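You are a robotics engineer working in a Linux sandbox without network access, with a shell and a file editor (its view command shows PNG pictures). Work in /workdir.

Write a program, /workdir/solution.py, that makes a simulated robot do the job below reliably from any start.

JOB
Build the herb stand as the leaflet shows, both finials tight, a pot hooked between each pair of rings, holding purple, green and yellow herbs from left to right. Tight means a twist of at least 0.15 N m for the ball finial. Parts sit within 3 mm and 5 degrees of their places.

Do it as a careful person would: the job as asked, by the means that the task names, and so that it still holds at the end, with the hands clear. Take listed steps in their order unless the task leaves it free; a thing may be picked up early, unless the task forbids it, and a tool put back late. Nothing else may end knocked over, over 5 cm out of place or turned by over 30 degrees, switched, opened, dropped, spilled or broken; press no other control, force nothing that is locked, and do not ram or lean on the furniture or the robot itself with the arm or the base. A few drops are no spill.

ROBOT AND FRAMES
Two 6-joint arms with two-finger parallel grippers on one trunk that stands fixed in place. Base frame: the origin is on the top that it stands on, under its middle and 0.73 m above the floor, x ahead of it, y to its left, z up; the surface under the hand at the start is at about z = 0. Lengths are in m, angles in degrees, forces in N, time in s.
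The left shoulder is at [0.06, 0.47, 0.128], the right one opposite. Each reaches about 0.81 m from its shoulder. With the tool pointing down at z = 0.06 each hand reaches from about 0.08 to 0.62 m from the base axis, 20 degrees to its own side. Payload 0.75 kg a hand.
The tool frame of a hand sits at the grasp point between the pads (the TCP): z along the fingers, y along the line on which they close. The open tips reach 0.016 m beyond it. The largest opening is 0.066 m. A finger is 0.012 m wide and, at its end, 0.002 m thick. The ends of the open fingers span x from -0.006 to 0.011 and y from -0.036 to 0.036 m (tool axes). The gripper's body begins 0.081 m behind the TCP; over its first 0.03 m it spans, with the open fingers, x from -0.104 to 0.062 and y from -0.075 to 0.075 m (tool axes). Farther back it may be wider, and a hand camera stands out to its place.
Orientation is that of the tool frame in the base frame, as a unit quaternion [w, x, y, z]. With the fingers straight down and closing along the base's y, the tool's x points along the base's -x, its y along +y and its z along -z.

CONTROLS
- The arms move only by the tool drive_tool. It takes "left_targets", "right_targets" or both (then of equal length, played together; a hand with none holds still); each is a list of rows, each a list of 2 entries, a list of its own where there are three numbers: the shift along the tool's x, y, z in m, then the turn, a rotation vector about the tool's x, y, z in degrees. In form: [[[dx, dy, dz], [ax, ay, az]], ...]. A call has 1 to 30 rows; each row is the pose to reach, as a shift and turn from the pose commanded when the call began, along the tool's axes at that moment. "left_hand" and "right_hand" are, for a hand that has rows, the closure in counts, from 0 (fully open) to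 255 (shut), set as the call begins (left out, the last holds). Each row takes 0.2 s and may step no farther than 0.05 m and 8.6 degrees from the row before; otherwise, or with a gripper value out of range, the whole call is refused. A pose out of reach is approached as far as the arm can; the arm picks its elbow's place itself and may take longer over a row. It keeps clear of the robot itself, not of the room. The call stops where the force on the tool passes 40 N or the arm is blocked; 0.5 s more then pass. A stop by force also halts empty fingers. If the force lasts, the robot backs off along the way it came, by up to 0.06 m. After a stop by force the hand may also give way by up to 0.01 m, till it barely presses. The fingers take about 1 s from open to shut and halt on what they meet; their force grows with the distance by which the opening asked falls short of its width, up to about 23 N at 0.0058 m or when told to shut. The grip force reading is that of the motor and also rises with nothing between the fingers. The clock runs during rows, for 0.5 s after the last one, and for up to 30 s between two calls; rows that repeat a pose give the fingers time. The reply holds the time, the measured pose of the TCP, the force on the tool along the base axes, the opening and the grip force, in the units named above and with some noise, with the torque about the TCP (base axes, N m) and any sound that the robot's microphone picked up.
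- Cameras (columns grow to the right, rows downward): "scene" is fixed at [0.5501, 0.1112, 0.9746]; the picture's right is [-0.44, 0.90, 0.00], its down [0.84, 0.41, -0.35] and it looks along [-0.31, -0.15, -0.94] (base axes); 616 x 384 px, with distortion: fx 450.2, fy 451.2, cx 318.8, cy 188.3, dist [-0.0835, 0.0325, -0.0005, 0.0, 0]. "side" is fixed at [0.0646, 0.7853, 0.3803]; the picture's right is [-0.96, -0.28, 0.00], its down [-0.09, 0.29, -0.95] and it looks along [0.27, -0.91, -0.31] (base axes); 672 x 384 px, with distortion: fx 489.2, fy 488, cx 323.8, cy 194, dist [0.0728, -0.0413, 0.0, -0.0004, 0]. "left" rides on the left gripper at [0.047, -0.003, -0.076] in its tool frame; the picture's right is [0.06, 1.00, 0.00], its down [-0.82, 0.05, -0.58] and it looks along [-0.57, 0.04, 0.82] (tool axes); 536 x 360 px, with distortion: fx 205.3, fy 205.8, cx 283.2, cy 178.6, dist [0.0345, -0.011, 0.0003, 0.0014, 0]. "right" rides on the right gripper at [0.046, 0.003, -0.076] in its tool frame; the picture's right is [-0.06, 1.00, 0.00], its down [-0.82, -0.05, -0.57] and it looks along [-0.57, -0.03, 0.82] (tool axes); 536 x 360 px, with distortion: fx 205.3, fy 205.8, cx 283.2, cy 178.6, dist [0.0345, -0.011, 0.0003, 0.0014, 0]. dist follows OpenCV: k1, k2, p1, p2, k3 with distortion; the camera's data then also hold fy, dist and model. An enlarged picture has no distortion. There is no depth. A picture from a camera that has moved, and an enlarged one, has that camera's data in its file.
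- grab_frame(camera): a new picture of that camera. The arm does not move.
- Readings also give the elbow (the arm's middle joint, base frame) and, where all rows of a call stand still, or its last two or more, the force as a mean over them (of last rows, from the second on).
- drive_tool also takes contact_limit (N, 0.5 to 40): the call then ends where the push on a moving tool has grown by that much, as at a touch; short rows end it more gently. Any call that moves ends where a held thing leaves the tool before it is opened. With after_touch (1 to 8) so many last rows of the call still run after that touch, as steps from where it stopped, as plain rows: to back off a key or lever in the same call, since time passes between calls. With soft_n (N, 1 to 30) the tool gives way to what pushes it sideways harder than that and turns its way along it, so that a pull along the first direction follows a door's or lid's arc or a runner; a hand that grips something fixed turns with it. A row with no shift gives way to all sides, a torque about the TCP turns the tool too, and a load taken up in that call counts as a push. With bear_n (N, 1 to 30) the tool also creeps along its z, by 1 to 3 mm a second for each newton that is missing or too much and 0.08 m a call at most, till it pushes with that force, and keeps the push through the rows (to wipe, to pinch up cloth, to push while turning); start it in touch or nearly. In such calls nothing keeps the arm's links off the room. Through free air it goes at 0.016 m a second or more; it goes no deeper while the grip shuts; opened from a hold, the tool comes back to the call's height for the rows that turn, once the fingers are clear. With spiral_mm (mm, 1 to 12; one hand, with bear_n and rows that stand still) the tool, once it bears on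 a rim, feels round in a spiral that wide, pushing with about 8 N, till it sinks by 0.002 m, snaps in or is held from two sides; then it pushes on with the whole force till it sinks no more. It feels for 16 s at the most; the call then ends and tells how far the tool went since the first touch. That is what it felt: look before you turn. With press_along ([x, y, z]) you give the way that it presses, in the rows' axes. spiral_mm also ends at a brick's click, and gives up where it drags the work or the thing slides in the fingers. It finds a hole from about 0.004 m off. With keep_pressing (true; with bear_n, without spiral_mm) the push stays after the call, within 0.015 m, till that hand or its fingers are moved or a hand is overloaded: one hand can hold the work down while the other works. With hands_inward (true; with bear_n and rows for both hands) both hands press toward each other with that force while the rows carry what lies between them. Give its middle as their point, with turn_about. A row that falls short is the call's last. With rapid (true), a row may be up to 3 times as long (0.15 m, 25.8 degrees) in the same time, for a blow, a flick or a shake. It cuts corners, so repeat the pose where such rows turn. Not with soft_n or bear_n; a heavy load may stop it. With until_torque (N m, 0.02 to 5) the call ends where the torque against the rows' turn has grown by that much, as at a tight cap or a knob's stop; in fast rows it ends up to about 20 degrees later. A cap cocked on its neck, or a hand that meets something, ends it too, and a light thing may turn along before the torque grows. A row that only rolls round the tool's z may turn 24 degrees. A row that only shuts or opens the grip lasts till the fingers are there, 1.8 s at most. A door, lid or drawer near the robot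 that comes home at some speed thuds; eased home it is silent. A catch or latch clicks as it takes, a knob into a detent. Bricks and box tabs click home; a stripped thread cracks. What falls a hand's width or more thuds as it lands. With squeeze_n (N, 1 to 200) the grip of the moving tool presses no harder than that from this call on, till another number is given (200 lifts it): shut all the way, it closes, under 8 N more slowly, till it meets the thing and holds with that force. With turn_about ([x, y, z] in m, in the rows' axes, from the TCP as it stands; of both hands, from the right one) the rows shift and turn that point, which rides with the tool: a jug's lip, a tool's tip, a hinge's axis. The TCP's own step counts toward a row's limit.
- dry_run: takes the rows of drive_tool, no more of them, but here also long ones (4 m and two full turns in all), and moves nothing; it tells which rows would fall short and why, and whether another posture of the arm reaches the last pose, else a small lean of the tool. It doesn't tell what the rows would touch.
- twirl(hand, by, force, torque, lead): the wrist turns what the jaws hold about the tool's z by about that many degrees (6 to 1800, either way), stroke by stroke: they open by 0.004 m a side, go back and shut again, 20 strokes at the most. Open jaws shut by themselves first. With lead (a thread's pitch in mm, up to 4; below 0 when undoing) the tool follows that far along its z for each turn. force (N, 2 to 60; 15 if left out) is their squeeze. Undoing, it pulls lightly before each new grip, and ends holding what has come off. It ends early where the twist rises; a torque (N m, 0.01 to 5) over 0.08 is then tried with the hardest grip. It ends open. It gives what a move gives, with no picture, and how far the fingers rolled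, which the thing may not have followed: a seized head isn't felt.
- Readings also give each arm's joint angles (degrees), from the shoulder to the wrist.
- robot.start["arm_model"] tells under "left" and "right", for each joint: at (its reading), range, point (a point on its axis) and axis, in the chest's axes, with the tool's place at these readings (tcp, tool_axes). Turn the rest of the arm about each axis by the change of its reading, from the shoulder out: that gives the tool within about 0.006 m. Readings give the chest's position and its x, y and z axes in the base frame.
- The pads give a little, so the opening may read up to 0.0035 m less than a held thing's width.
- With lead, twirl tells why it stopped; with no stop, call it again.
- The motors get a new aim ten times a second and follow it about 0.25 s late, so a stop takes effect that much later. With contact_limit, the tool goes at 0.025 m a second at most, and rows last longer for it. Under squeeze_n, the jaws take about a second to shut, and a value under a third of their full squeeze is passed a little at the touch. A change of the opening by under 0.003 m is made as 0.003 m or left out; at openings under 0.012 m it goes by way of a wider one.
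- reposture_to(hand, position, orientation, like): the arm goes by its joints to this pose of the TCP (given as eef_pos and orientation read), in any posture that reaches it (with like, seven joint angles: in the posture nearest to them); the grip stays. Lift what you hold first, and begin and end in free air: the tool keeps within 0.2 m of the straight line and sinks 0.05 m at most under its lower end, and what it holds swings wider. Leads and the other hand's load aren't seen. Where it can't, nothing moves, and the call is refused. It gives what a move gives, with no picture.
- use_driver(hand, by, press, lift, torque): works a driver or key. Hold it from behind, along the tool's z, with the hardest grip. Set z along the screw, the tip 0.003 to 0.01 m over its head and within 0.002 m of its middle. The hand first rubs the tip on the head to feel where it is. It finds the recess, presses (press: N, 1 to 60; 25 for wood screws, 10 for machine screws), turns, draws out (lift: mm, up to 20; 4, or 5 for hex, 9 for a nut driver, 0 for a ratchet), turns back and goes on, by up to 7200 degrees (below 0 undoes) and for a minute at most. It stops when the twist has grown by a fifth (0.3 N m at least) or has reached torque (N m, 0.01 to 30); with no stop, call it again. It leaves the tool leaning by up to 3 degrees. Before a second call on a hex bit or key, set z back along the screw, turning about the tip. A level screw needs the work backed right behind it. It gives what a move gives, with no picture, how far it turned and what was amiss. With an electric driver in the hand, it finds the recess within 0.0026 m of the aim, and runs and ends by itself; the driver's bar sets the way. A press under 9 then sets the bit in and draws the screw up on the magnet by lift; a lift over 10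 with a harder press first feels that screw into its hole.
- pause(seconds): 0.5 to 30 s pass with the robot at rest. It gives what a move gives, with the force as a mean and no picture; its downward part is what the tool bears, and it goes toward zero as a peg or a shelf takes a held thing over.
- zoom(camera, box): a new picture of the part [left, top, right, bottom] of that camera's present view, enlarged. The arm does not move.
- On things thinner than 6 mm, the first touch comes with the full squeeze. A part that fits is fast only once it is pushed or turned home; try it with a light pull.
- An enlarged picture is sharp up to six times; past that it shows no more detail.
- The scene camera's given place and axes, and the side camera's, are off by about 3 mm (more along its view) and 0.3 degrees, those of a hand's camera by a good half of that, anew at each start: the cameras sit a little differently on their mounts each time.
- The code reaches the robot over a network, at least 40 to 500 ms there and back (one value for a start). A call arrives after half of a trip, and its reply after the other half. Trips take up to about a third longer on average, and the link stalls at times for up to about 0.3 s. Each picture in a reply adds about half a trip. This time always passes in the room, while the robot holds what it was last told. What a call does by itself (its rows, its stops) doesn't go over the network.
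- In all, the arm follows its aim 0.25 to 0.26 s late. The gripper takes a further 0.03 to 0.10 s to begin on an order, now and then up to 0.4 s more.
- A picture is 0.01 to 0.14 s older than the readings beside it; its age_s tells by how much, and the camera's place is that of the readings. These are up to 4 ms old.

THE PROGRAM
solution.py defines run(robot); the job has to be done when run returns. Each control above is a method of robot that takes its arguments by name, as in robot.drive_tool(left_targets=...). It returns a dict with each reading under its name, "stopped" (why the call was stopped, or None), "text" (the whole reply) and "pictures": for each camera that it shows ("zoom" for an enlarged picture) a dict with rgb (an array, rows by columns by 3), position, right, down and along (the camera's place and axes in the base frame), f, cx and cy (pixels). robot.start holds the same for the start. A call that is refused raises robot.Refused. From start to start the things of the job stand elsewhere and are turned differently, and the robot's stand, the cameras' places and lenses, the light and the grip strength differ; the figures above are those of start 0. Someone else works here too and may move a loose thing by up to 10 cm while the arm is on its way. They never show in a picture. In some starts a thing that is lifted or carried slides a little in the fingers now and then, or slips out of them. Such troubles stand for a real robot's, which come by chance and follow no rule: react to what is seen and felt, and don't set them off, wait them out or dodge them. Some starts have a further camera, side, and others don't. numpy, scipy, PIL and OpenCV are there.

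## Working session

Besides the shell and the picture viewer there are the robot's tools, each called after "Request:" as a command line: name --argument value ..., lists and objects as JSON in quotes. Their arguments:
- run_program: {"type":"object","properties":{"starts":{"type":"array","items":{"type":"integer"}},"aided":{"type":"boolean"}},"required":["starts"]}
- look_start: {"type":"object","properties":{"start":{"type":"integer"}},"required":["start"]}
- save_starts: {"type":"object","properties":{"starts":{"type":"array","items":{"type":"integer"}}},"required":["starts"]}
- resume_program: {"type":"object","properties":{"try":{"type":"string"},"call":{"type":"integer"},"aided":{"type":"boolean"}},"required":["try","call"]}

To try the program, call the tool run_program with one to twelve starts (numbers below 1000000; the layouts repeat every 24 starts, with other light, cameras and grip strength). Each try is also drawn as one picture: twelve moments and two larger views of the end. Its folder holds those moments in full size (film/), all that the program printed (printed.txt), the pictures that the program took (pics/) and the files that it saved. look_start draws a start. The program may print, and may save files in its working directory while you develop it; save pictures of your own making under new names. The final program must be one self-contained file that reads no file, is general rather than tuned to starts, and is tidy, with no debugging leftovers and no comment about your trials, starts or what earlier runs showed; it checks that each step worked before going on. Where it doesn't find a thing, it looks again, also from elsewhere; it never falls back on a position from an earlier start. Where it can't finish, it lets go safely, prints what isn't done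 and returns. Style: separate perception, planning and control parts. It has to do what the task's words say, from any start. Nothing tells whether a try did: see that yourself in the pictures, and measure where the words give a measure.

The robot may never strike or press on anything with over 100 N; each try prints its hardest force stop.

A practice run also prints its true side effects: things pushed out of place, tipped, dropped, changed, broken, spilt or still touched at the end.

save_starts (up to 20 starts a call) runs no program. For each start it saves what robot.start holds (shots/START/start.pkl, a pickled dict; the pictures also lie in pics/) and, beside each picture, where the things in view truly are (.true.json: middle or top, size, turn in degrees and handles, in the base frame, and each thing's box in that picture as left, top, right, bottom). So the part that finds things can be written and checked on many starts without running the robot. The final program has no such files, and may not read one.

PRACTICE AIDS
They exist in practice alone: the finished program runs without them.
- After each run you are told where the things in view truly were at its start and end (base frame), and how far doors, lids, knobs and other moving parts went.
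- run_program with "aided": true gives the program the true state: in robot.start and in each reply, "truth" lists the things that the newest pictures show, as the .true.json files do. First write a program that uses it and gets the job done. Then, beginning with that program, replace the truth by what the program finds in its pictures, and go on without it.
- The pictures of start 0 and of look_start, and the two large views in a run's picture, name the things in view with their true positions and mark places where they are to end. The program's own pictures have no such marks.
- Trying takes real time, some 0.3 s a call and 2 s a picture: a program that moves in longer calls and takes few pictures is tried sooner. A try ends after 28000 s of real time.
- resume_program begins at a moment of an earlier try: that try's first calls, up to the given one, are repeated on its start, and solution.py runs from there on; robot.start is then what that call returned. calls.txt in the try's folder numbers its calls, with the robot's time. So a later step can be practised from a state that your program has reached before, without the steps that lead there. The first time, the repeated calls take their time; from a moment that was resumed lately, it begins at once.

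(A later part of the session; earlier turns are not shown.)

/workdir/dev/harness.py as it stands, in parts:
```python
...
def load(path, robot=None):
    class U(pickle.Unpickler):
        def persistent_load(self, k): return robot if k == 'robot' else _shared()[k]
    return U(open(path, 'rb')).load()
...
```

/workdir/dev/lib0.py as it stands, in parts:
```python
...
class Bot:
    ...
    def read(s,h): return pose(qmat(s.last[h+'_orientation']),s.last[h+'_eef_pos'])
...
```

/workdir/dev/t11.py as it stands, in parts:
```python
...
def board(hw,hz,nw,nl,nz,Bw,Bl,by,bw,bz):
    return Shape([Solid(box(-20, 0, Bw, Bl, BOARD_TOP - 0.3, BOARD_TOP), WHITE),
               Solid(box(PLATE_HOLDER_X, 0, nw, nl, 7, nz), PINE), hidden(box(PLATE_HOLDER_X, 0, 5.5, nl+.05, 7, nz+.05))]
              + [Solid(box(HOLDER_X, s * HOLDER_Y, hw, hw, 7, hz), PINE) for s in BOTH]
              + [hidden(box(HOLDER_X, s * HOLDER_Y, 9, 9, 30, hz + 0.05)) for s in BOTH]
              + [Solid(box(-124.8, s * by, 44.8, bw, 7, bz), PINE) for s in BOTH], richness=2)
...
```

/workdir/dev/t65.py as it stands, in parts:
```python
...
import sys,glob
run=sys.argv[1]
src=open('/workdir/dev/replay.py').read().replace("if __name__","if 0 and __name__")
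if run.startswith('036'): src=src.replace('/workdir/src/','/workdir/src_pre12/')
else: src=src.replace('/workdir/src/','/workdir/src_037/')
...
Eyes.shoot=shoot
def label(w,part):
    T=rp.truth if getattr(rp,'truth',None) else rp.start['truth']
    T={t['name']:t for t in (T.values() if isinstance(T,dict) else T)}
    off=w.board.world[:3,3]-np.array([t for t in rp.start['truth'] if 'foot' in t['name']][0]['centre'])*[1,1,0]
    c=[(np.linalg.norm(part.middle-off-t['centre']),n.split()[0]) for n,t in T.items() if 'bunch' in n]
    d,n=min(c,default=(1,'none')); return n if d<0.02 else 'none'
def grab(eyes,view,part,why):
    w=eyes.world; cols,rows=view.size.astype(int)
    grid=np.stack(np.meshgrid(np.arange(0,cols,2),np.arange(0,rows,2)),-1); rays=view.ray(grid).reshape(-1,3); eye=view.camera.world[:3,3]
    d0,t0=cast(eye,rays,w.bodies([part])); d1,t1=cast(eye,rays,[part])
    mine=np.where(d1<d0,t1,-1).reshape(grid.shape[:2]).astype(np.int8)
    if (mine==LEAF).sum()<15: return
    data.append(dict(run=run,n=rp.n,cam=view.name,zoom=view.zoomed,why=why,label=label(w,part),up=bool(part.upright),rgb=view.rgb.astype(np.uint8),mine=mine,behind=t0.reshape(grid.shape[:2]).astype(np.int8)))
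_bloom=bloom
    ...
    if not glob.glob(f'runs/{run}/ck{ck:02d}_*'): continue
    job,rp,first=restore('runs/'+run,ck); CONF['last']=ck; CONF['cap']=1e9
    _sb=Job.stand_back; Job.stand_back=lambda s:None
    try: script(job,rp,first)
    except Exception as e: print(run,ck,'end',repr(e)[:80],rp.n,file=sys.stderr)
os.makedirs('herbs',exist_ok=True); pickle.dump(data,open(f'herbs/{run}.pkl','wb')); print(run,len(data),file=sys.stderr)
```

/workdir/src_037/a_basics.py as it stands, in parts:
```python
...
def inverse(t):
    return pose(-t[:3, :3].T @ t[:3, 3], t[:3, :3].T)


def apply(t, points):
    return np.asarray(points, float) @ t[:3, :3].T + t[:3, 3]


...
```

```bash
cd /workdir && cat src/j_job.py
```

```text
# ======================================================================================
# The job: taking parts up and setting them down
# ======================================================================================

class Handler:
    def __init__(self, world, eyes, planner):
        self.world, self.eyes, self.planner = world, eyes, planner

    def reach(self, arm, part, grasp, start):
        """Brings the open hand round a part. Gives False if the part was found a little elsewhere, so that the plan has to be made anew."""
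        kind, hold = part.kind, (arm.name, grasp)
        part.local = part.local @ self.planner.spin_for(part, start, hold)
        planned, back = part.world, pose(-Z * standoff(kind, grasp))
        arm.travel(planned @ grasp.tool @ back, grasp.opening)
        part.doubt_on_floor(2.5, 1 if kind in RAILS else 4, 2)
        if part not in self.eyes.look([arm.name], [part], [(arm.name, part.corners())]):
            raise Lost(part, "is not where it was")
        if kind.likenesses and self.eyes.agreement < 0.85:
            self.eyes.reconsider(arm.name, part)
        moved, turned = apart(planned, part.world)
        if moved > 0.008 or turned > 10 or not self.planner.rate(part, Place(part.world, start.way, start.spare - 0.5), [hold]):
            return False
        arm.slide(part.world @ grasp.tool @ back)
        try:
            arm.slide(part.world @ grasp.tool @ pose(-Z * 0.005))
            part.doubt_on_floor(1, 0.3 if kind in RAILS else 2, 1.5)
            self.eyes.look([arm.name], [part])
            arm.settle(part.world @ grasp.tool, [grasp.point], 0.8 * MM, 1.5 * MM)
        except NoWay:
            if max(arm.miss(part.world @ grasp.tool, [grasp.point])) > 0.005:
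                raise
        return True

    def seize(self, arm, part, grasp):
        """Shuts the hand on a part; if it isn't between the fingers, opens and draws back. Tells whether it was."""
        arm.grip(0.0, squeeze_n=FULL_SQUEEZE)
        if grasp.catches(arm.limb.gap):
            return True
        self.draw_back(arm, part, grasp)
        return False

    def carry(self, arm, part, grasp):
        """Lets a part ride on the hand that has shut on it; the pads have squared it and put it in their middle."""
        part.ride_on(arm.limb.hand)
        part.grasp, part.spotter, arm.limb.held = grasp, None, part
        off = twist_to(pose(grasp.point), part.local @ grasp.tool @ pose(grasp.point)) * [1, 0, 1, 0, 1, 0]
        part.local = nudge(pose(grasp.point), off) @ pose(-grasp.point) @ inverse(grasp.tool)

    def pick(self, arm, part, grasp, start):
        """Takes a part up; gives False if the plan has to be made anew."""
        if not self.reach(arm, part, grasp, start):
            return False
        if not self.seize(arm, part, grasp):
            raise Lost(part, "was not caught")
        self.carry(arm, part, grasp)
        level = part.middle[2]
        arm.slide(shifted(arm.pose, start.way[0]), 0.01)
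        self.check_hold(arm)
        if part.middle[2] - level < start.way[0][2] - 0.022:
            arm.sink(max(part.middle[2] - level, 0.001))
            self.draw_back(arm, part, grasp)
            raise Trouble(f"the {part.name} slid in the {arm.name} hand and was put back")
        return True

    def check_hold(self, arm, scale=1.0, also=(), close_ups=(), watchers=()):
        """Looks how the held part lies in the fingers."""
        part = arm.limb.held
        for _ in range(2):
            part.doubt_in_hand(scale)
            part.unseen = part not in self.eyes.look([arm.name, *watchers], [part, *also], close_ups)
            if not part.unseen:
                return
        raise Unseen(f"the {part.name} is not to be seen in the {arm.name} hand")

    def open_hand(self, arm, grasp):
        part, arm.limb.held = arm.limb.held, None
        if part is not None:
            part.ride_on(None)
            part.grasp = None
        arm.grip(grasp.opening)

    def draw_back(self, arm, part, grasp):
        """Lets go and takes the fingers clear of the part, or as far as the arm reaches."""
        self.open_hand(arm, grasp)
        way = line(arm.pose, arm.pose @ pose(-Z * standoff(part.kind, grasp)))
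        reachable = arm.limb.kin.slack(arm.limb.joints_for(way)) > min(-1, arm.limb.kin.slack(arm.limb.q))
        if reachable.any():
            arm.slide(way[reachable][-1])

    def turned_to_suit(self, arm, place):
        """The pose at a place for the part that a hand holds."""
        part = arm.limb.held
        spin = self.planner.spin_for(part, place, (arm.name, part.grasp))
        if spin is None:
            raise NoWay(f"the {arm.name} arm can't bring the {part.name} there as it is held")
        return place.at @ spin

    def put_down(self, arm, place):
        part, at = arm.limb.held, self.turned_to_suit(arm, place)
        arm.travel(shifted(at, Z * 0.014) @ inverse(part.local))
        with contextlib.suppress(Unseen):
            self.check_hold(arm)
        arm.settle(shifted(at, Z * 0.005) @ inverse(part.local), [part.grasp.point], 2 * MM, 2 * MM)
        arm.sink(max(part.world[2, 3] - at[2, 3], 0) + 0.001)
        self.draw_back(arm, part, part.grasp)
        part.put(at)
        part.doubt_on_floor(2, 4, 2)
        if part not in self.eyes.look([arm.name], [part]):
            raise Lost(part, "did not stay where it was put")

    def hand_over(self, giver, taker, place, grasp):
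        """Passes a part from one hand to the other in the air."""
        part = giver.limb.held
        giver.travel(self.turned_to_suit(giver, place) @ inverse(part.local))
        self.check_hold(giver)
        spin = self.planner.spin_for(part, Place(part.world, spare=0, slope=90), (taker.name, grasp))
        if spin is None:
            raise NoWay(f"the {taker.name} arm can't take the {part.name} over")
        part.local = part.local @ spin
        taker.travel(part.world @ grasp.tool @ pose(-Z * 0.11), grasp.opening)
        for back in (standoff(part.kind, grasp), 0.005):
            taker.slide(part.world @ grasp.tool @ pose(-Z * back))
            self.check_hold(giver, watchers=[taker.name])
        taker.settle(part.world @ grasp.tool, [grasp.point], 0.8 * MM, 1.5 * MM)
        if not self.seize(taker, part, grasp):
            taker.slide(taker.pose @ pose(-Z * 0.07))
            raise Trouble(f"the {taker.name} hand did not catch the {part.name}")
        back = standoff(part.kind, part.grasp)
        self.open_hand(giver, part.grasp)
        self.carry(taker, part, grasp)
        giver.slide(giver.pose @ pose(-Z * back))
        self.check_hold(taker)

    def set_aside(self, arm):
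        """Puts a held part down wherever it can be done."""
        for place in self.planner.resting_places(arm.limb.held):
            with contextlib.suppress(NoWay):
                self.put_down(arm, place)
            if arm.limb.held is None:
                return
        raise NoWay(f"there is no place to set the {arm.limb.held.name} down")

    def leave(self, arm):
        """Lowers a held part on to whatever is below it, and lets go."""
        part = arm.limb.held
        arm.slide(self.planner.lowest(arm.name), 0.008, False)
        self.draw_back(arm, part, part.grasp)


# ======================================================================================
# The job: fitting parts
# ======================================================================================

class Fitter:
    """Brings a held part into its seat by eye, while the free hand watches from the side."""

    HOVER = 0.004
    SWING, THREAD_PITCH, RUNNING_SQUEEZE = 165.0, 0.00125, 10
    BINDING_TWIST, AIMED_TWIST, GOOD_TWIST, LEAST_TWIST = 0.08, 0.38, 0.26, 0.2

    def __init__(self, eyes, scout, handler):
        self.eyes, self.scout, self.handler = eyes, scout, handler
        self.watchers = []

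    def fit(self, arm, seat):
        part, grasp, other = arm.limb.held, arm.limb.held.grasp, OTHER[arm.name]
        seat.spin = inverse(seat.where()) @ self.handler.turned_to_suit(arm, seat.place())
        self.watchers = []
        try:
            arm.travel(seat.above(seat.top) @ inverse(part.local))
            self.watchers = [other] if self.scout.watch(other, self.spots(part, other), [part, *seat.mates]) else []
            self.insert(arm, part, grasp, seat)
        except Lost as loss:
            if not seat.near(part):
                raise
            print(f"{seat.name}: {loss}")
        self.handler.draw_back(arm, part, grasp)
        self.inspect(arm, part, seat)
        self.scout.park(other)

    def insert(self, arm, part, grasp, seat):
        """Brings a part from over its seat all the way home. If it won't go, it is lifted out, or else left for a new grasp."""
        try:
            for gate, tolerance in seat.gates:
                self.enter(arm, part, seat, gate, tolerance)
            if part.kind is FINIALS:
                self.screw_on(arm, part, grasp, seat)
            else:
                self.lower_home(arm, part, seat)
        except Trouble as trouble:
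            if arm.limb.held is None or isinstance(trouble, Lost) or self.lift_out(arm, part, seat):
                raise
            print(f"{seat.name}: {trouble}")

    def lift_out(self, arm, part, seat):
        """Lifts a held part off its seat, if the arm reaches that far; tells whether the part is free."""
        with contextlib.suppress(NoWay):
            arm.slide(shifted(arm.pose, Z * (seat.top - seat.height(part).min() + 0.03 * part.unseen)), 0.008)
        return seat.height(part).min() > seat.gates[0, 0] - seat.entry

    def screw_on_anew(self, arm, part, grasp, seat):
        """Goes on with a finial that stands on its stud."""
        if self.handler.reach(arm, part, grasp, seat.place()):
            with contextlib.suppress(Lost):
                self.screw_on(arm, part, grasp, seat)
            self.handler.draw_back(arm, part, grasp)
            self.inspect(arm, part, seat)

    def spots(self, part, hand):
        """Points round those of a part's key points that lie on a hand's side."""
        keys = apply(part.world, part.kind.keys)
        side = SIDE[hand] * keys[:, 1]
        return np.concatenate([key + box(0, 0, 0.02, 0.02, -0.025, 0.025) for key in keys[side > side.max() - 0.1]])

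    def look_at_seat(self, arm, seat, scale):
        """Looks closely at a held part and at what it is to meet."""
        part = arm.limb.held
        close_ups = [(hand, self.spots(part, hand)) for hand in self.watchers]
        for hand in HANDS if part.kind in RAILS else [arm.name]:
            spot = self.spots(part, hand)
            cameras = [arm.name, "scene"] if part.kind in RAILS else [arm.name]
            close_ups += [(camera, spot) for camera in cameras if self.eyes.faces(camera, spot.mean(0))]
        for mate in seat.mates:
            mate.doubt(mate.world, 0.2, 0.15)
        self.handler.check_hold(arm, scale, seat.mates, close_ups, self.watchers)

    def align(self, arm, part, seat, height, tolerance, aside):
        """Brings a held part to just over an opening, or a little aside of that."""
        for round_ in range(4):
            self.look_at_seat(arm, seat, 1.0 if round_ == 0 else 0.3)
            goal, keys = shifted(seat.above(height), aside) @ inverse(part.local), apply(part.local, part.kind.keys)
            across, up = arm.miss(goal, keys)
            if apart(arm.pose, goal)[1] > 20:
                raise Trouble(f"the {part.name} lies otherwise in the {arm.name} hand than planned")
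            if round_ and across < 1.5 * tolerance and up < 0.003:
                return
            far = across > 0.004 or up > 0.005
            if far:
                arm.slide(goal, 0.006)
            arm.settle(goal, keys, tolerance)
            if tolerance > 1 * MM and across < 0.008:
                return

    def pass_gate(self, arm, part, seat, gate):
        """Lowers a held part through an opening; tells whether it went. The plate's slot has no lead-in, so the plate is steered."""
        depth, steered = seat.height(part).max() - gate + 0.004, part.kind is PLATES
        for step in [0.0015] * (math.ceil(depth / 0.0015) + 4) if steered else (max(depth, 0.001), 0.003, 0.003):
            off = (seat.above(0) - part.world)[:3, 3] * [1, 1, 0]
            arm.sink(step, steered * np.clip(0.7 * off, -MM, MM))
            if seat.height(part).max() < gate - seat.entry:
                break
        self.look_at_seat(arm, seat, 0.5)
        return seat.height(part).max() < gate - 0.7 * seat.entry

    def enter(self, arm, part, seat, gate, tolerance):
        """Gets a held part through an opening. Where it is caught, it is raised, and a rail levelled, for a try a little aside."""
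        for aside in (0 * X, 0 * X, X, -X, Y, -Y):
            self.align(arm, part, seat, gate + self.HOVER, tolerance, aside * (tolerance + 0.6 * MM))
            if self.pass_gate(arm, part, seat, gate):
                return
            raised = shifted(arm.pose, Z * (gate + 2 * self.HOVER - seat.height(part).min()))
            arm.slide(seat.above(gate + 2 * self.HOVER) @ inverse(part.local) if part.kind in RAILS else raised, 0.004)
        raise Trouble(f"the {part.name} would not go in")

    def lower_home(self, arm, part, seat):
        """Lowers a held part the rest of the way, till its seat bears it."""
        if seat.height(part).mean() > 0.008:
            arm.slide(seat.above(0.005) @ inverse(part.local), 0.005, False)
        for _ in range(3):
            before = seat.height(part).mean()
            arm.sink(np.clip(before + 0.001, 0.002, 0.006))
            if seat.height(part).mean() < 0.0005 or before - seat.height(part).mean() < 0.0008:
                break

    def screw_on(self, arm, part, grasp, seat):
        """Runs a finial down its stud, stroke by stroke, and tightens it. One that binds too early is turned back for a new start."""
        self.handler.open_hand(arm, grasp)
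        self.scout.park(OTHER[arm.name])
        self.watchers, jams, bound, sunk, enough = [], 0, False, 0.0, self.GOOD_TWIST
        for stroke in range(20):
            arm.roll((self.SWING if jams > 1 else -self.SWING) - arm.rolled)
            self.centre_over(arm, part, grasp, sunk)
            if bound and not jams:
                part.tight = self.tighten(arm, grasp) >= enough
                if part.tight:
                    return
                enough = max(enough - 0.02, self.LEAST_TWIST)
            arm.grip(0.0, squeeze_n=self.RUNNING_SQUEEZE)
            if not grasp.catches(arm.limb.gap):
                raise Lost(part, "has come off its stud")
            if jams > 1:
                arm.roll(-self.SWING - arm.rolled)
            height, before = seat.height(part).max(), arm.rolled
            if stroke >= 3 and height > 0.006:
                arm.sink(0.0015)
            bound = arm.roll(self.SWING - before, until_torque=self.BINDING_TWIST)
            sunk = self.THREAD_PITCH * (arm.rolled - before) / 360
            arm.grip(grasp.opening)
            part.put(seat.above(max(height - sunk, 0)))
            jams = jams + 1 if bound and height > 0.004 else 0
        raise Trouble(f"the {part.name} would not tighten")

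    def centre_over(self, arm, part, grasp, sunk):
        """Follows a finial down its stud with the open hand, and keeps the hand on its axis."""
        arm.sink(max(sunk, 0.0001))
        part.doubt(part.world, (0.5, 0.5, 1.5), 0.5)
        if part not in self.eyes.look([arm.name], [part]):
            raise Lost(part, "is not to be seen on its stud")
        goal = pose(apply(part.world, grasp.tool[:3, 3]), pointing_down(heading(-arm.pose[:3, 0])))
        across, up = arm.miss(goal, [grasp.point])
        if across > 0.0012 or up > 0.003 or angle_between(arm.pose[:3, 2], -Z) > 2:
            arm.settle(goal, [grasp.point], 0.7 * MM, 1.5 * MM)

    def tighten(self, arm, grasp):
        """Turns a finial on in small steps till the wrist feels the twist, or as far as the grip allows; gives the most twist felt.

        Some of that is only friction, so the twists that count as enough lie well over 0.15 N m. Ends with the hand open.
        """
        arm.roll(5, 2)
        idle, most = arm.twist, 0.0
        arm.grip(0.0, squeeze_n=FULL_SQUEEZE)
        for _ in range(25):
            before = arm.twist
            arm.roll(3, 1)
            most = max(most, (before + arm.twist) / 2 - idle)
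            if most >= self.AIMED_TWIST:
                break
        arm.grip(grasp.opening)
        return most

    def inspect(self, arm, part, seat):
        """Looks whether a part that was let go sits in its place; if so, it belongs to the stand from now on."""
        hands, sightings = [arm.name, *self.watchers], []
        for height, scale in [(0, 1), (0, 3)] + [(gate - seat.entry, 3) for gate, _ in seat.gates]:
            part.put(seat.above(height))
            part.doubt(part.world, np.array([1, 1, 2]) * scale, 1.5 * scale)
            if part in self.eyes.look(hands, [part], [(hand, part.corners()) for hand in hands]):
                if seat.holds(part):
                    part.ride_on(self.eyes.world.foot)
                    seat.part = part
                    return
                sightings.append((self.eyes.agreement, part.world))
        if not sightings:
            raise Lost(part, "did not stay in its place")
        part.put(max(sightings, key=lambda sighting: sighting[0])[1])
        raise Trouble(f"the {part.name} does not sit right")


# ======================================================================================
# The job: the leaflet's steps
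# ======================================================================================

STEPS = ("left post", "right post", "name plate", "square rail", "round rail", "left finial", "right finial",
         "left pot", "middle pot", "right pot", "purple herb", "green herb", "yellow herb")


class Job:
    ATTEMPTS = 18

    def __init__(self, robot):
        self.world = world = World(robot.start)
        self.eyes, self.planner = Eyes(robot, world), Planner(world)
        self.arms = {hand: Arm(robot, world, self.planner, hand) for hand in HANDS}
        self.scout = Scout(world, self.eyes, self.arms)
        self.handler = Handler(world, self.eyes, self.planner)
        self.fitter = Fitter(self.eyes, self.scout, self.handler)
        self.seats = []

    def leaflet_steps(self):
        """Yields the seats in the leaflet's order; each is worked out from the parts that are in place by then."""
        foot, posts, pots = self.world.foot, [], []
        for s in BOTH:
            yield (seat := Seat("post", POSTS, foot, (SOCKET_X, s * SOCKET_Y, FOOT_TOP), [(SOCKET_TOP - FOOT_TOP, 0.35)]))
            posts.append(seat.part)
        yield Seat("name plate", PLATES, foot, (SLOT_X, 0, FOOT_TOP), [(SLOT_TOP - FOOT_TOP, 0.35)])
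        yield RailSeat("square rail", SQUARE_RAILS, foot, (0, 0, FOOT_TOP + COLLAR_TOP + 8),
                       [(STUD_TOP - COLLAR_TOP, 1.2), (SHOULDER - COLLAR_TOP, 0.35)], posts)
        yield (rail := RailSeat("round rail", ROUND_RAILS, foot, (0, 0, FOOT_TOP + SHOULDER + 8), [(STUD_TOP - SHOULDER, 0.4)], posts))
        thread = STUD_TOP - SHOULDER - EYE_HEIGHT
        for post in posts:
            yield StudSeat("finial", FINIALS, post, (0, 0, -thread), [(thread, 0.4)], [post])
        for y in POT_PLACES:
            yield (seat := HookSeat("pot", POTS, rail.part, (-HOOK_X, y, 5.9 - HOOK_UNDERSIDE), [(17, 0.6)], [rail.part]))
            pots.append(seat.part)
        for pot, colour in zip(pots, COLOURS):
            yield Seat(f"{colour} herb", HERBS, pot, (0, 0, 2), [(POT_RIM - 2, 1.2)], [pot], colour)

    @contextlib.contextmanager
    def trying(self, part, hold, place):
        """Tells the planner if something goes wrong with a hold at a place."""
        ratings = self.planner.rate(part, place, [hold]).values()
        try:
            yield self.arms[hold[0]]
        except Trouble as trouble:
            self.planner.failures[hold[0]] += [(rating.tool, 6 if isinstance(trouble, NoWay) else 1.5) for rating in ratings]
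            raise

    def advance(self, seat):
        """Brings a part to a seat, or one leg of the way."""
        self.scout.review(seat)
        for hand, arm in self.arms.items():
            if (part := arm.limb.held) is not None:
                goal = seat.place()
                leg = seat.takes(part) and not part.unseen and self.planner.route(part, {(hand, part.grasp): Rating(0)}, goal)
                return self.follow(part, leg, seat, goal) if leg else self.handler.set_aside(arm)
        parts = sorted(filter(seat.takes, self.world.loose()), key=lambda part: apart(part.world, seat.where())[0])
        if not parts:
            raise Missing(f"no {seat.name} is to be found")
        if self.resume(parts[0], seat) or self.fetch(parts, seat, 1.0) or self.fetch(parts, seat, 0.5):
            return None
        for part in parts:
            self.scout.confirm(part)
        if not (self.fetch(parts, seat, 0.5) or self.make_room(parts[0]) or self.fetch(parts, seat, 0.0)):
            raise Lost(parts[0], "can't be brought to its place from where it seems to be")
        return None

    def resume(self, part, seat):
        """Goes on with a finial that is on its stud already; tells whether there is one."""
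        on_stud = part.kind is FINIALS and seat.near(part) and part.upright
        holds = self.planner.rate(part, seat.place()) if on_stud else {}
        if holds:
            hold = min(holds, key=lambda hold: holds[hold].cost)
            with self.trying(part, hold, seat.place()) as arm:
                self.fitter.screw_on_anew(arm, part, hold[1], seat)
        return bool(holds)

    def fetch(self, parts, seat, spare):
        """Takes up the first of some parts for which there is a way, and goes its first leg; tells whether there was one."""
        goal = seat.place(spare)
        for part in parts:
            way = seat.way(seat.height(part).min()) if seat.near(part) else [Z * (0.045 if part.kind is POSTS else 0.03)]
            start = Place(part.world, way, spare)
            if leg := self.planner.route(part, self.planner.rate(part, start), goal):
                with self.trying(part, leg.hold, start) as arm:
                    picked = self.handler.pick(arm, part, leg.hold[1], start)
                if picked:
                    self.follow(part, leg, seat, goal)
                return True
        return False

    def follow(self, part, leg, seat, goal):
        """Brings a held part to the end of a leg."""
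        with self.trying(part, leg.hold, leg.place) as arm:
            if leg.place is goal:
                self.fitter.fit(arm, seat)
            elif leg.taker:
                self.handler.hand_over(arm, self.arms[leg.taker[0]], leg.place, leg.taker[1])
            else:
                self.handler.put_down(arm, leg.place)

    def make_room(self, part):
        """Sets aside a small part that stands close to one that can't be grasped; tells whether there was one."""
        distances = {other: np.linalg.norm(other.middle - part.middle) for other in self.world.loose() if other is not part}
        for other in sorted(distances, key=distances.get):
            start = Place(other.world, spare=0.5)
            holds = self.planner.rate(other, start) if other.kind in (POTS, HERBS, FINIALS) and distances[other] < 0.12 else {}
            if holds:
                hold = min(holds, key=lambda hold: holds[hold].cost)
                with self.trying(other, hold, start) as arm:
                    if self.handler.pick(arm, other, hold[1], start):
                        self.handler.set_aside(arm)
                return True
        return False

    def forget(self, part):
        """Gives up a part that is lost, so that it will be looked for."""
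        for limb in self.world.limbs.values():
            if limb.held is part:
                limb.held = None
        self.world.parts.remove(part)
        self.eyes.disproved.append(part)
        part.ride_on(None)

    def fill(self, seat):
        self.planner.failures.clear()
        patience = self.ATTEMPTS
        while seat.part is None:
            if patience <= 0:
                raise Trouble(f"the {seat.name} could not be fitted")
            patience -= 1
            try:
                self.advance(seat)
            except SETBACKS as trouble:
                print(f"{seat.name}: {trouble}")
                if isinstance(trouble, Lost):
                    self.forget(trouble.part)
                patience -= 3 * isinstance(trouble, Missing)

    def build(self):
        self.scout.survey()
        for seat in self.leaflet_steps():
            self.seats.append(seat)
            self.fill(seat)

    def stand_back(self):
        """Sets down whatever is held, and takes the hands clear of the stand."""
        for hand, let_go in itertools.product(HANDS, (self.handler.set_aside, self.handler.set_aside, self.handler.leave)):
            try:
                if self.arms[hand].limb.held is not None:
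                    with contextlib.suppress(NoWay):
                        self.scout.park(OTHER[hand])
                    let_go(self.arms[hand])
            except Lost as loss:
                self.forget(loss.part)
            except SETBACKS as trouble:
                print(trouble)
        for _ in range(2):
            with contextlib.suppress(*SETBACKS):
                self.scout.park_both()

    def undone(self):
        return STEPS[sum(seat.part is not None for seat in self.seats):]


def run(robot):
    job = Job(robot)
    try:
        job.build()
    except (*SETBACKS, robot.Refused) as trouble:
        print(f"Stopped: {trouble}.")
    finally:
        job.stand_back()
        print(f"Not done: {', '.join(job.undone())}." if job.undone() else "The herb stand is built.")
```

```bash
cd /workdir && cat dev/replay.py dev/script.py dev/harness.py; grep -n "HERB\|LEAF" src/*.py
```

```text
"""replay.py RUN [checkpoint number]: runs the current code on the recorded replies"""
import sys,glob,os,shutil
for f in sorted(glob.glob('/workdir/src/*.py'))+['/workdir/dev/harness.py']: exec(compile(open(f).read(),f,'exec'))
def restore(run_,k):
    rp=Replay(pickle.load(open(f'{run_}/log.pkl','rb')),0); SPY[0]=rp
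    job,first,rp.n=load(glob.glob(f'{run_}/ck{k:02d}_*.pkl')[0],rp)
    OUT[0]='/workdir/v/rp'; os.makedirs(OUT[0],exist_ok=True)
    return job,rp,first
if __name__=='__main__' and len(sys.argv)>1 and 'replay' in sys.argv[0]:
    job,rp,first=restore(sys.argv[1],int(sys.argv[2]))
    if len(sys.argv)>3: CONF['last']=int(sys.argv[3])
    script(job,rp,first)
def compare(job, spy):
    w = job.world
    truth = spy.start.get('truth')
    if not truth: return
    T = {t['name']: t for t in truth}; f = np.array(T['herb stand foot']['centre']) * [1, 1, 0]; off = w.board.world[:3, 3] - f
    print('anchor off', off * 1000, heading(w.board.world[:3, 0]), 'leaflet', None if w.leaflet is None else (w.leaflet.world[:2, 3] - off[:2] - T['leaflet']['centre'][:2]) * 1000)
    for p in w.parts:
        t = min(truth, key=lambda t: np.linalg.norm(p.middle - off - t['centre']))
        print('  ', p.name, '~', t['name'], np.round((p.middle - off - t['centre']) * 1000, 1), 'yaw', round(wrap(heading(p.world[:3, 0]) - t['yaw'] - 90)) if p.kind in (POTS, SQUARE_RAILS, ROUND_RAILS) else '', 'tilt', round(angle_between(p.world[:3, 2], Z)), t['tilt'], {k: round(v, 2) for k, v in (getattr(p, 'bloom', None) or {}).items()} or '')
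def script(job, spy, first):
    last = CONF.get('last', 99)
    try:
        if first == 0:
            checkpoint(job, 0); job.scout.survey()
            with contextlib.suppress(Exception): compare(job, spy)
        for k, seat in enumerate(job.leaflet_steps(), 1):
            if k < first: seat.part = job.seats[k - 1].part; continue
            job.seats = job.seats[:k - 1]
            checkpoint(job, k)
            if k > last: return
            print(f'=== step {k} {seat.name} at call {spy.n} t {spy.t}')
            job.seats.append(seat); job.fill(seat)
        checkpoint(job, k + 1)
    except Trouble as t:
        print('STOPPED', t)
    job.stand_back(); print('UNDONE', job.undone())

# ---------------- dev harness (never in the final file) ----------------
import pickle, sys, os, time, glob, traceback, json, io
np.set_printoptions(linewidth=200, suppress=True, precision=2)
CONF = json.load(open('/workdir/dev/conf.json'))
_SHARED = {}; T0 = time.time()
def _shared():
    if not _SHARED:
        for n, v in list(globals().items()):
            if isinstance(v, (Shape, Kind)): _SHARED[n] = v
            if isinstance(v, Kind):
                for i, g in enumerate(v.grasps): _SHARED[f'{n}.g{i}'] = g
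        for s in BOTH: _SHARED[f'FINGER{s}'] = FINGERS[s]
        for n, v in list(globals().items()):
            if isinstance(v, type) and v.__module__ == Node.__module__: _SHARED['class ' + n] = v
    return _SHARED
def dump(obj, path):
    ids = {id(v): k for k, v in _shared().items()}
    class P(pickle.Pickler):
        def persistent_id(self, o):
            if isinstance(o, Spy): return 'robot'
            return ids.get(id(o))
    with open(path, 'wb') as f: P(f, 2).dump(obj)
def load(path, robot=None):
    class U(pickle.Unpickler):
        def persistent_load(self, k): return robot if k == 'robot' else _shared()[k]
    return U(open(path, 'rb')).load()
Part.unseen = False; Scout.not_found = {}
class Spy:
    def __init__(s, robot):
        s.r, s.start, s.n, s.log, s.truth, s.t = robot, robot.start, 0, [], robot.start.get('truth'), robot.start.get('t', 0)
        s.Refused = robot.Refused; s.real = {}
    def __getattr__(s, name):
        def call(**kw):
            assert time.time() - T0 < CONF.get('cap', 1e9), 'time cap'
            t0 = time.time(); r = getattr(s.r, name)(**kw); s.n += 1; s.real[name] = s.real.get(name, 0) + time.time() - t0
            s.t = r.get('t', s.t); s.truth = r.get('truth') or s.truth
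            rec = dict(r)
            if r.get('pictures'):
                rec['pictures'] = {c: dict(p, rgb=cv2.imencode('.png', np.asarray(p['rgb']), [cv2.IMWRITE_PNG_COMPRESSION, 1])[1]) for c, p in r['pictures'].items()}
            s.log.append((s.n, name, kw, rec))
            if r.get('stopped') or name not in ('drive_tool', 'zoom', 'grab_frame') or 'sound' in r.get('text', ''):
                txt = ' | '.join(l for l in r.get('text', '').split('\n') if not l.startswith(('left_', 'right_', 'chest', 't:', 'left joints', 'right joints')))
                print(f'   [{s.n}] {name}: {txt[:420]}')
            return r
        return call
class Replay(Spy):
    def __init__(s, log, n):
        s.all = {e[0]: e for e in log}; s.n = n; s.Refused = KeyError; s.t = 0; s.truth = None; s.real = {}
    def __getattr__(s, name):
        def call(**kw):
            s.n += 1; _, was, _, r = s.all[s.n]
            assert was == name, f'replay diverged at {s.n}: {was} vs {name}'
            r = dict(r); s.truth = r.get('truth') or s.truth
            if r.get('pictures'): r['pictures'] = {c: dict(p, rgb=cv2.imdecode(p['rgb'], 1)) for c, p in r['pictures'].items()}
            return r
        return call
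def overlay(fit, k=0, scale=1.0):
    v = fit.views[k]; im = cv2.resize((255 * (v.rgb / 255) ** .7).astype(np.uint8), None, fx=scale, fy=scale, interpolation=cv2.INTER_CUBIC); n = 0
    for o in getattr(fit, 'outlines', []):
        m = len(o.points)
        if o.view is v:
            for p, l, t in zip(v.project(o._world()[0])[0], fit.left[n:n + m], fit.trust[n:n + m]):
                cv2.circle(im, tuple(np.round(((p + .5) * scale - .5) * 8).astype(int)), 8, (0, 255, 0) if (t > .25 and abs(l) < 1.2) else (255, 0, 0), -1, cv2.LINE_AA, 3)
        n += m
    return im
def fmt(t):
    return f'{np.round(t[:3, 3] * 1000, 1)} r{np.round(rotvec(t[:3, :3]) / DEG, 1)}'
OUT = ['.']; LASTFIT = [None]; SPY = [None]
_refine = Fit.refine
def _refine2(self, *a, **k):
    LASTFIT[0] = self; _refine(self, *a, **k); self.end = [n.local for n in self.free]; return self
Fit.refine = _refine2
def save_fit(fit, tag):
    os.makedirs(OUT[0] + '/ov', exist_ok=True)
    for k in range(len(fit.views)): cv2.imwrite(f'{OUT[0]}/ov/{SPY[0].n:03d}_{tag}{k}.jpg', overlay(fit, k)[..., ::-1], [cv2.IMWRITE_JPEG_QUALITY, 90])
FOOT_TRUE = [[]]
def err(w, p):
    T = SPY[0].truth or []; F = FOOT_TRUE[0] = [t for t in T if t['name'] == 'herb stand foot'] or FOOT_TRUE[0]; T = [t for t in T if p.kind.name.replace('herb', 'bunch') in t['name']]
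    if not T or not F: return ''
    at = apply(inverse(w.board.world), p.middle) + np.array(F[0]['centre']) * [1, 1, 0]; t = min(T, key=lambda t: np.linalg.norm(at - t['centre']))
    return ' E(%.1f %.1f %.1f t%.0f/%d)' % (*(at - t['centre']) * 1000, angle_between(p.world[:3, 2], Z), t['tilt'])
_look = Eyes.look
def _look2(self, hands, focus=(), close_up=(), **kw):
    h0 = {h: self.world.limbs[h].hand.world for h in hands}; p0 = {p: p.local for p in focus}; LASTFIT[0] = None
    seen = _look(self, hands, focus, close_up, **kw); fit = LASTFIT[0]
    s = f'   [{SPY[0].n}] look'
    for h in hands: s += f' {h[0]} d%.1f/%.2f' % (apart(h0[h], self.world.limbs[h].hand.world)[0] * 1000, apart(h0[h], self.world.limbs[h].hand.world)[1])
    if fit is not None:
        s += f' marks {fit.share([self.world.board, self.world.foot]):.2f}'
        for p in focus: s += f' | {p.name} ' + (f'{fit.share([p]):.2f}/{fit.expected.get(p)} d%.1f/%.1f' % (np.linalg.norm(apply(p0[p], p.shape.middle) - apply(p.local, p.shape.middle)) * 1000, apart(p0[p], p.local)[1]) if p in seen else 'UNSEEN') + (err(self.world, p) if p is focus[0] else '')
        save_fit(fit, 'look')
    print(s); return seen
Eyes.look = _look2
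_follow = Eyes.follow
def _follow2(self, views, part, *a, **k):
    ok = _follow(self, views, part, *a, **k); fit = LASTFIT[0]
    if not ok and getattr(fit, 'outlines', None):
        keep = part.local; part.local = fit.end[0]; save_fit(fit, 'miss'); part.local = keep
        print(f'   [{SPY[0].n}] missed {part.name}: {fit.share():.2f}/{fit.expected.get(part)}')
    return ok
Eyes.follow = _follow2
_recognise = recognise
def recognise(view, kind, guesses, world):
    part, share = _recognise(view, kind, guesses, world)
    print(f'   [{SPY[0].n}] recognise {kind.name} {share:.2f}', '' if part is None else f'{np.round(part.middle * 1000)} tilt {angle_between(part.world[:3, 2], Z):.0f} head {heading(part.world[:3, 0]):.0f}' + err(world, part))
    if part is not None:
        cov = part.cov; part.cov = spread(.001, .001); save_fit(Fit([view], world.bodies() + [part], [part], [part]).refine((2,)), 'rec'); part.cov = cov
    return part, share
_best = best_fit
def best_fit(view, kind, guesses, bodies):
    part, share = _best(view, kind, guesses, bodies)
    if len(guesses) == 72: print(f'   [{SPY[0].n}] tumbles {share:.2f}', part and f'{np.round(part.middle * 1000)} tilt {angle_between(part.world[:3, 2], Z):.0f}')
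    return part, share
def _wrap(cls, name, after=None, before=None):
    f = getattr(cls, name)
    def g(self, *a, **k):
        if before: before(self, *a, **k)
        r = f(self, *a, **k)
        if after: after(self, r, *a, **k)
        return r
    setattr(cls, name, g)
def _gi(part, grasp): return f'g{part.kind.grasps.index(grasp)}/tilt{angle_between(-(part.world @ grasp.tool)[:3, 2], Z):.0f}'
_wrap(Arm, 'settle', before=lambda s, goal, pts, *a, **k: setattr(s, '_m', (s.miss(goal, pts), SPY[0].n)),
      after=lambda s, r, goal, pts, *a, **k: print('   settle %.1f/%.1f -> %.2f/%.1f in %d' % (*np.array(s._m[0]) * 1000, *np.array(s.miss(goal, pts)) * 1000, SPY[0].n - s._m[1])))
_wrap(Arm, 'sink', before=lambda s, *a, **k: setattr(s, '_z', s.pose[2, 3]), after=lambda s, r, d, *a, **k: print('   sink %.1f went %.1f F' % (d * 1000, (s._z - s.pose[2, 3]) * 1000), s.reply[s.name + '_ft_force']))
_wrap(Arm, 'grip', after=lambda s, r, gap, **k: gap or print(f'   gripped {s.limb.gap * 1000:.1f}', s.reply[s.name + '_finger_force']))
_wrap(Fitter, 'pass_gate', after=lambda s, r, arm, part, seat, gate: print('   gate', r, (seat.height(part) - gate) * 1000))
_wrap(Fitter, 'centre_over', after=lambda s, r, arm, part, *a: print(f'   finial z {part.world[2, 3] * 1000 - 174:.1f}'))
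_wrap(Fitter, 'tighten', after=lambda s, r, arm, g: print('   TIGHT', r, [round(e[3][arm.name + '_torque'][2], 2) for e in getattr(SPY[0], 'log', [])[-9:] if e[1] == 'drive_tool']))
_wrap(Seat, 'holds', after=lambda s, r, part: print('   SEATED', r, twist_to(s.above(0), part.world) * [1e3, 1e3, 1e3, 57, 57, 57]))
_wrap(Planner, 'route', after=lambda s, r, part, here, goal: print(f'ROUTE {part.name} {"held" if part.grasp else "at"} {np.round(part.middle * 1000)} tilt {angle_between(part.world[:3, 2], Z):.0f} spare {goal.spare}:', r and (r.hold[0], part.kind.grasps.index(r.hold[1]), round(float(r.cost), 1), 'direct' if r.place is goal else f'{"OVER" if r.taker else "via"} {np.round(r.place.at[:3, 3] * 1000)} tilt {angle_between(r.place.at[:3, 2], Z):.0f}')))
_wrap(Eyes, 'find_in_hand', before=lambda s, v, p: setattr(s, '_l', p.local), after=lambda s, r, v, p: print(f'IN HAND {p.name} {r} d%.1f/%.1f' % (np.linalg.norm(apply(s._l, p.shape.middle) - apply(p.local, p.shape.middle)) * 1000, apart(s._l, p.local)[1]) + err(s.world, p)))
_wrap(Job, 'make_room', before=lambda s, part: print('MAKE ROOM for', part.name))
_wrap(Scout, 'confirm', before=lambda s, part: print('CONFIRM', part.name))
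_wrap(Scout, 'search', before=lambda s: SPY[0].n > 60 and print(f'SEARCH [{SPY[0].n}]', {k.name: c for k, c in s.missing().items()}))
_wrap(Scout, 'watch', after=lambda s, r, hand, pts, *a: print('   watcher', r, np.round((s.world.limbs[hand].camera.world[:3, 3] - pts.mean(0)) * 1000)))
_wrap(Eyes, 'presence', after=lambda s, r, cam, part: (r is None or r < 0.75) and print(f'   [{SPY[0].n}] presence {part.name} {r}'))
_wrap(Eyes, 'follow_foot', after=lambda s, r, cam: print(f'   [{SPY[0].n}] foot', fmt(s.world.foot.local), 'scene says', fmt(LASTFIT[0].end[0]), '%.2f' % LASTFIT[0].share([s.world.foot])))
import re as _re
_m = _re.search(r'start(\d+)', os.getcwd()); DROPS = [list(d) for d in CONF.get('drops', {}).get(_m.group(1) if _m else '', [])]; PLAYS = [0]
_wrap(Handler, 'carry', after=lambda *a: PLAYS.__setitem__(0, 0))
_play = Arm.play
def _play2(self, aims, **options):
    held = self.limb.held
    if held is not None and not options:
        for d in DROPS:
            if d[0] == held.kind.name and d[1] == PLAYS[0]:
                if len(d) > 3 and d[3]: d[3] -= 1; break
                DROPS.remove(d); _play(self, aims[:max(1, int(d[2] * len(aims)))])
                print(f'INJECT DROP [{SPY[0].n}] {held.name} at {np.round(held.middle * 1000)}')
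                for gap, n in ((held.grasp.width + .024, 4), (0, 6)): self.robot.drive_tool(**{f'{self.name}_targets': [[[0, 0, 0], [0, 0, 0]]] * n}, **self.closure(gap))
                return _play(self, [self.aim])
        PLAYS[0] += 1
    return _play(self, aims, **options)
Arm.play = _play2
exec(open('/workdir/dev/' + CONF.get('script', 'script.py')).read())
def run(robot):
    real_out = sys.stdout; sys.stdout = open('dev.txt', 'w', buffering=1)
    spy = Spy(robot); SPY[0] = spy; t0 = time.time(); job = None; first = 0
    try:
        if robot.start.get('t', 0) > 0.5 or not robot.start.get('arm_model') or CONF.get('force_resume'):
            job, first, spy.n = load(CONF['resume'], spy); print('resumed', CONF['resume'])
        else:
            job = Job(spy)
        script(job, spy, first)
    except Exception:
        traceback.print_exc(file=sys.stdout)
    finally:
        pickle.dump(spy.log, open('log.pkl', 'wb'))
        print(f'calls {spy.n} t {spy.t} real {time.time() - t0:.0f}', {k: round(v) for k, v in spy.real.items()})
        sys.stdout.close(); sys.stdout = real_out
def checkpoint(job, k):
    if OUT[0] == '.': dump((job, k, SPY[0].n), f'ck{k:02d}_{SPY[0].n}.pkl')
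src/b_solids.py:5:BLACK, BROWN, WHITE, PINE, STEEL, BRASS, RIM, HOLLOW, CLAY, LEAF, PAPER, PALE, UNKNOWN = range(13)
src/b_solids.py:108:LEAFLET = Shape([Solid(strip([(-96.5, 2), (-94, 0), (58, 263), (55.5, 265)], 210), PAPER),
src/b_solids.py:128:HERB = Shape([Solid(lathe([(16.3, 0), (22.2, 47)]), CLAY),
src/b_solids.py:129:              Solid(lathe([(21, 48), (23.7, 62), (23.7, 86), (16, 100), (3.5, 104.5)], sides=12), LEAF)])
src/b_solids.py:231:HERBS = Kind("herb", HERB, [(UPRIGHT, 360, 360), (turn(Y, 86), 20, 360)], [({CLAY: "dark", LEAF: "leaf"}, [0, 1])], 24,
src/e_fit.py:9:ROUGHNESS = np.where(np.arange(UNKNOWN + 1) == LEAF, 2.0, 0.1) * MM
src/e_fit.py:22:    size[np.ix_([BLACK, CLAY, LEAF], [BLACK, CLAY, LEAF])] = 0
src/f_eyes.py:241:            leaflet = Node(world.board.world @ pose((x, y, 0)), spread((15, 25, 0), (0, 0.5, 3)), shape=LEAFLET)
src/f_eyes.py:388:            part.spotter, part.bloom = camera, bloom(close, maps, part) if kind is HERBS else None
src/g_plan.py:105:        return max(distance / 0.003, angle / 5) < (3 if part.kind is HERBS else 1)
src/i_job.py:6:KIT = {ROUND_RAILS: 1, SQUARE_RAILS: 1, POTS: 3, HERBS: 3, POSTS: 2, PLATES: 1, FINIALS: 2}
src/i_job.py:100:        herbs = [herb for herb in world.of_kind(HERBS) if herb.colour is None]
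src/i_job.py:101:        left = [colour for colour in COLOURS if colour not in [herb.colour for herb in world.of_kind(HERBS)]]
src/j_job.py:388:            yield Seat(f"{colour} herb", HERBS, pot, (0, 0, 2), [(POT_RIM - 2, 1.2)], [pot], colour)
src/j_job.py:458:            holds = self.planner.rate(other, start) if other.kind in (POTS, HERBS, FINIALS) and distances[other] < 0.12 else {}
```

```bash
cd /workdir && python3 - <<'E'
s=open('dev/t65.py').read()
a=s.index('def label'); b=s.index('def grab')
s=s[:a]+'''FT=[None]; KNOWN={}
def label(w,part):
    if FT[0] is None:
        for n in sorted(rp.all):
            f=[t for t in (rp.all[n][3].get('truth') or []) if t['name']=='herb stand foot']
            if f: FT[0]=np.array(f[0]['centre'])*[1,1,0]; break
    T=rp.truth or []
    at=apply(inverse(w.board.world),part.middle)+FT[0]
    c=[(np.linalg.norm(at-t['centre']),t['name'].split()[0]) for t in T if 'bunch' in t['name']]
    d,n=min(c,default=(1,'none')); return n if d<0.02 else 'none'
'''+s[b:]
open('dev/t65.py','w').write(s)
E
ls runs | tail -30; time OMP_NUM_THREADS=1 python3 dev/t65.py 037_start169
```

```text
034_start122
034_start126
035_start120
035_start127
035_start130
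035_start132
036_start126
036_start156
036_start157
036_start158
036_start159
036_start160
036_start163
036_start164
036_start165
036_start167
036_start17
036_start18
037_start158
037_start168
037_start169
037_start170
037_start171
037_start172
037_start173
037_start175
037_start177
037_start178
037_start179
037_start18<function run at 0x7fcf055cc360> 0

real	0m1.601s
user	0m1.175s
sys	0m0.150s
```

```bash
cd /workdir && sed -i "s/^run=sys.argv\[1\]/RUN=sys.argv[1]/; s/run.startswith/RUN.startswith/; s/dict(run=run/dict(run=RUN/; s/{run}/{RUN}/g; s#'runs/'+run#'runs/'+RUN#; s/print(run,/print(RUN,/g" dev/t65.py && rm -rf herbs && time OMP_NUM_THREADS=1 python3 dev/t65.py 037_start169
```

```text
037_start169 58

real	1m25.252s
user	1m24.025s
sys	0m0.706s
```

```bash
cd /workdir && (ls runs | grep "^03[67]_" | grep -v 037_start169 | OMP_NUM_THREADS=1 nohup xargs -P 2 -n1 python3 dev/t65.py > herbs/log.txt 2>&1 &) ; python3 - <<'E'
import pickle,cv2,numpy as np
D=pickle.load(open('/workdir/herbs/037_start169.pkl','rb'))
tiles=[]
for d in D:
    m=d['mine']; ys,xs=np.nonzero(m>=0); 
    x0,x1,y0,y1=xs.min()*2,xs.max()*2,ys.min()*2,ys.max()*2
    c=((x0+x1)//2,(y0+y1)//2); r=int(max(x1-x0,y1-y0)*.65)+2
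    im=d['rgb'].copy()
    big=cv2.resize((m==9).astype(np.uint8),None,fx=2,fy=2,interpolation=0)
    cs,_=cv2.findContours(big,cv2.RETR_LIST,cv2.CHAIN_APPROX_NONE); cv2.drawContours(im,cs,-1,(255,0,0),1)
    im=np.pad(im,((r,r),(r,r),(0,0)))[c[1]:c[1]+2*r,c[0]:c[0]+2*r]
    im=cv2.resize(im,(150,150),interpolation=cv2.INTER_AREA)
    cv2.putText(im,f"{d['n']} {d['cam'][0]}{'z' if d['zoom'] else ''} {d['why'][:4]} {d['label'][:3]}",(2,12),0,.4,(0,255,255),1)
    tiles.append(im)
while len(tiles)%10: tiles.append(tiles[0]*0)
cv2.imwrite('/workdir/v/m.png',np.vstack([np.hstack(tiles[i:i+10]) for i in range(0,len(tiles),10)])[...,::-1])
E
```

```text
(no output)
```

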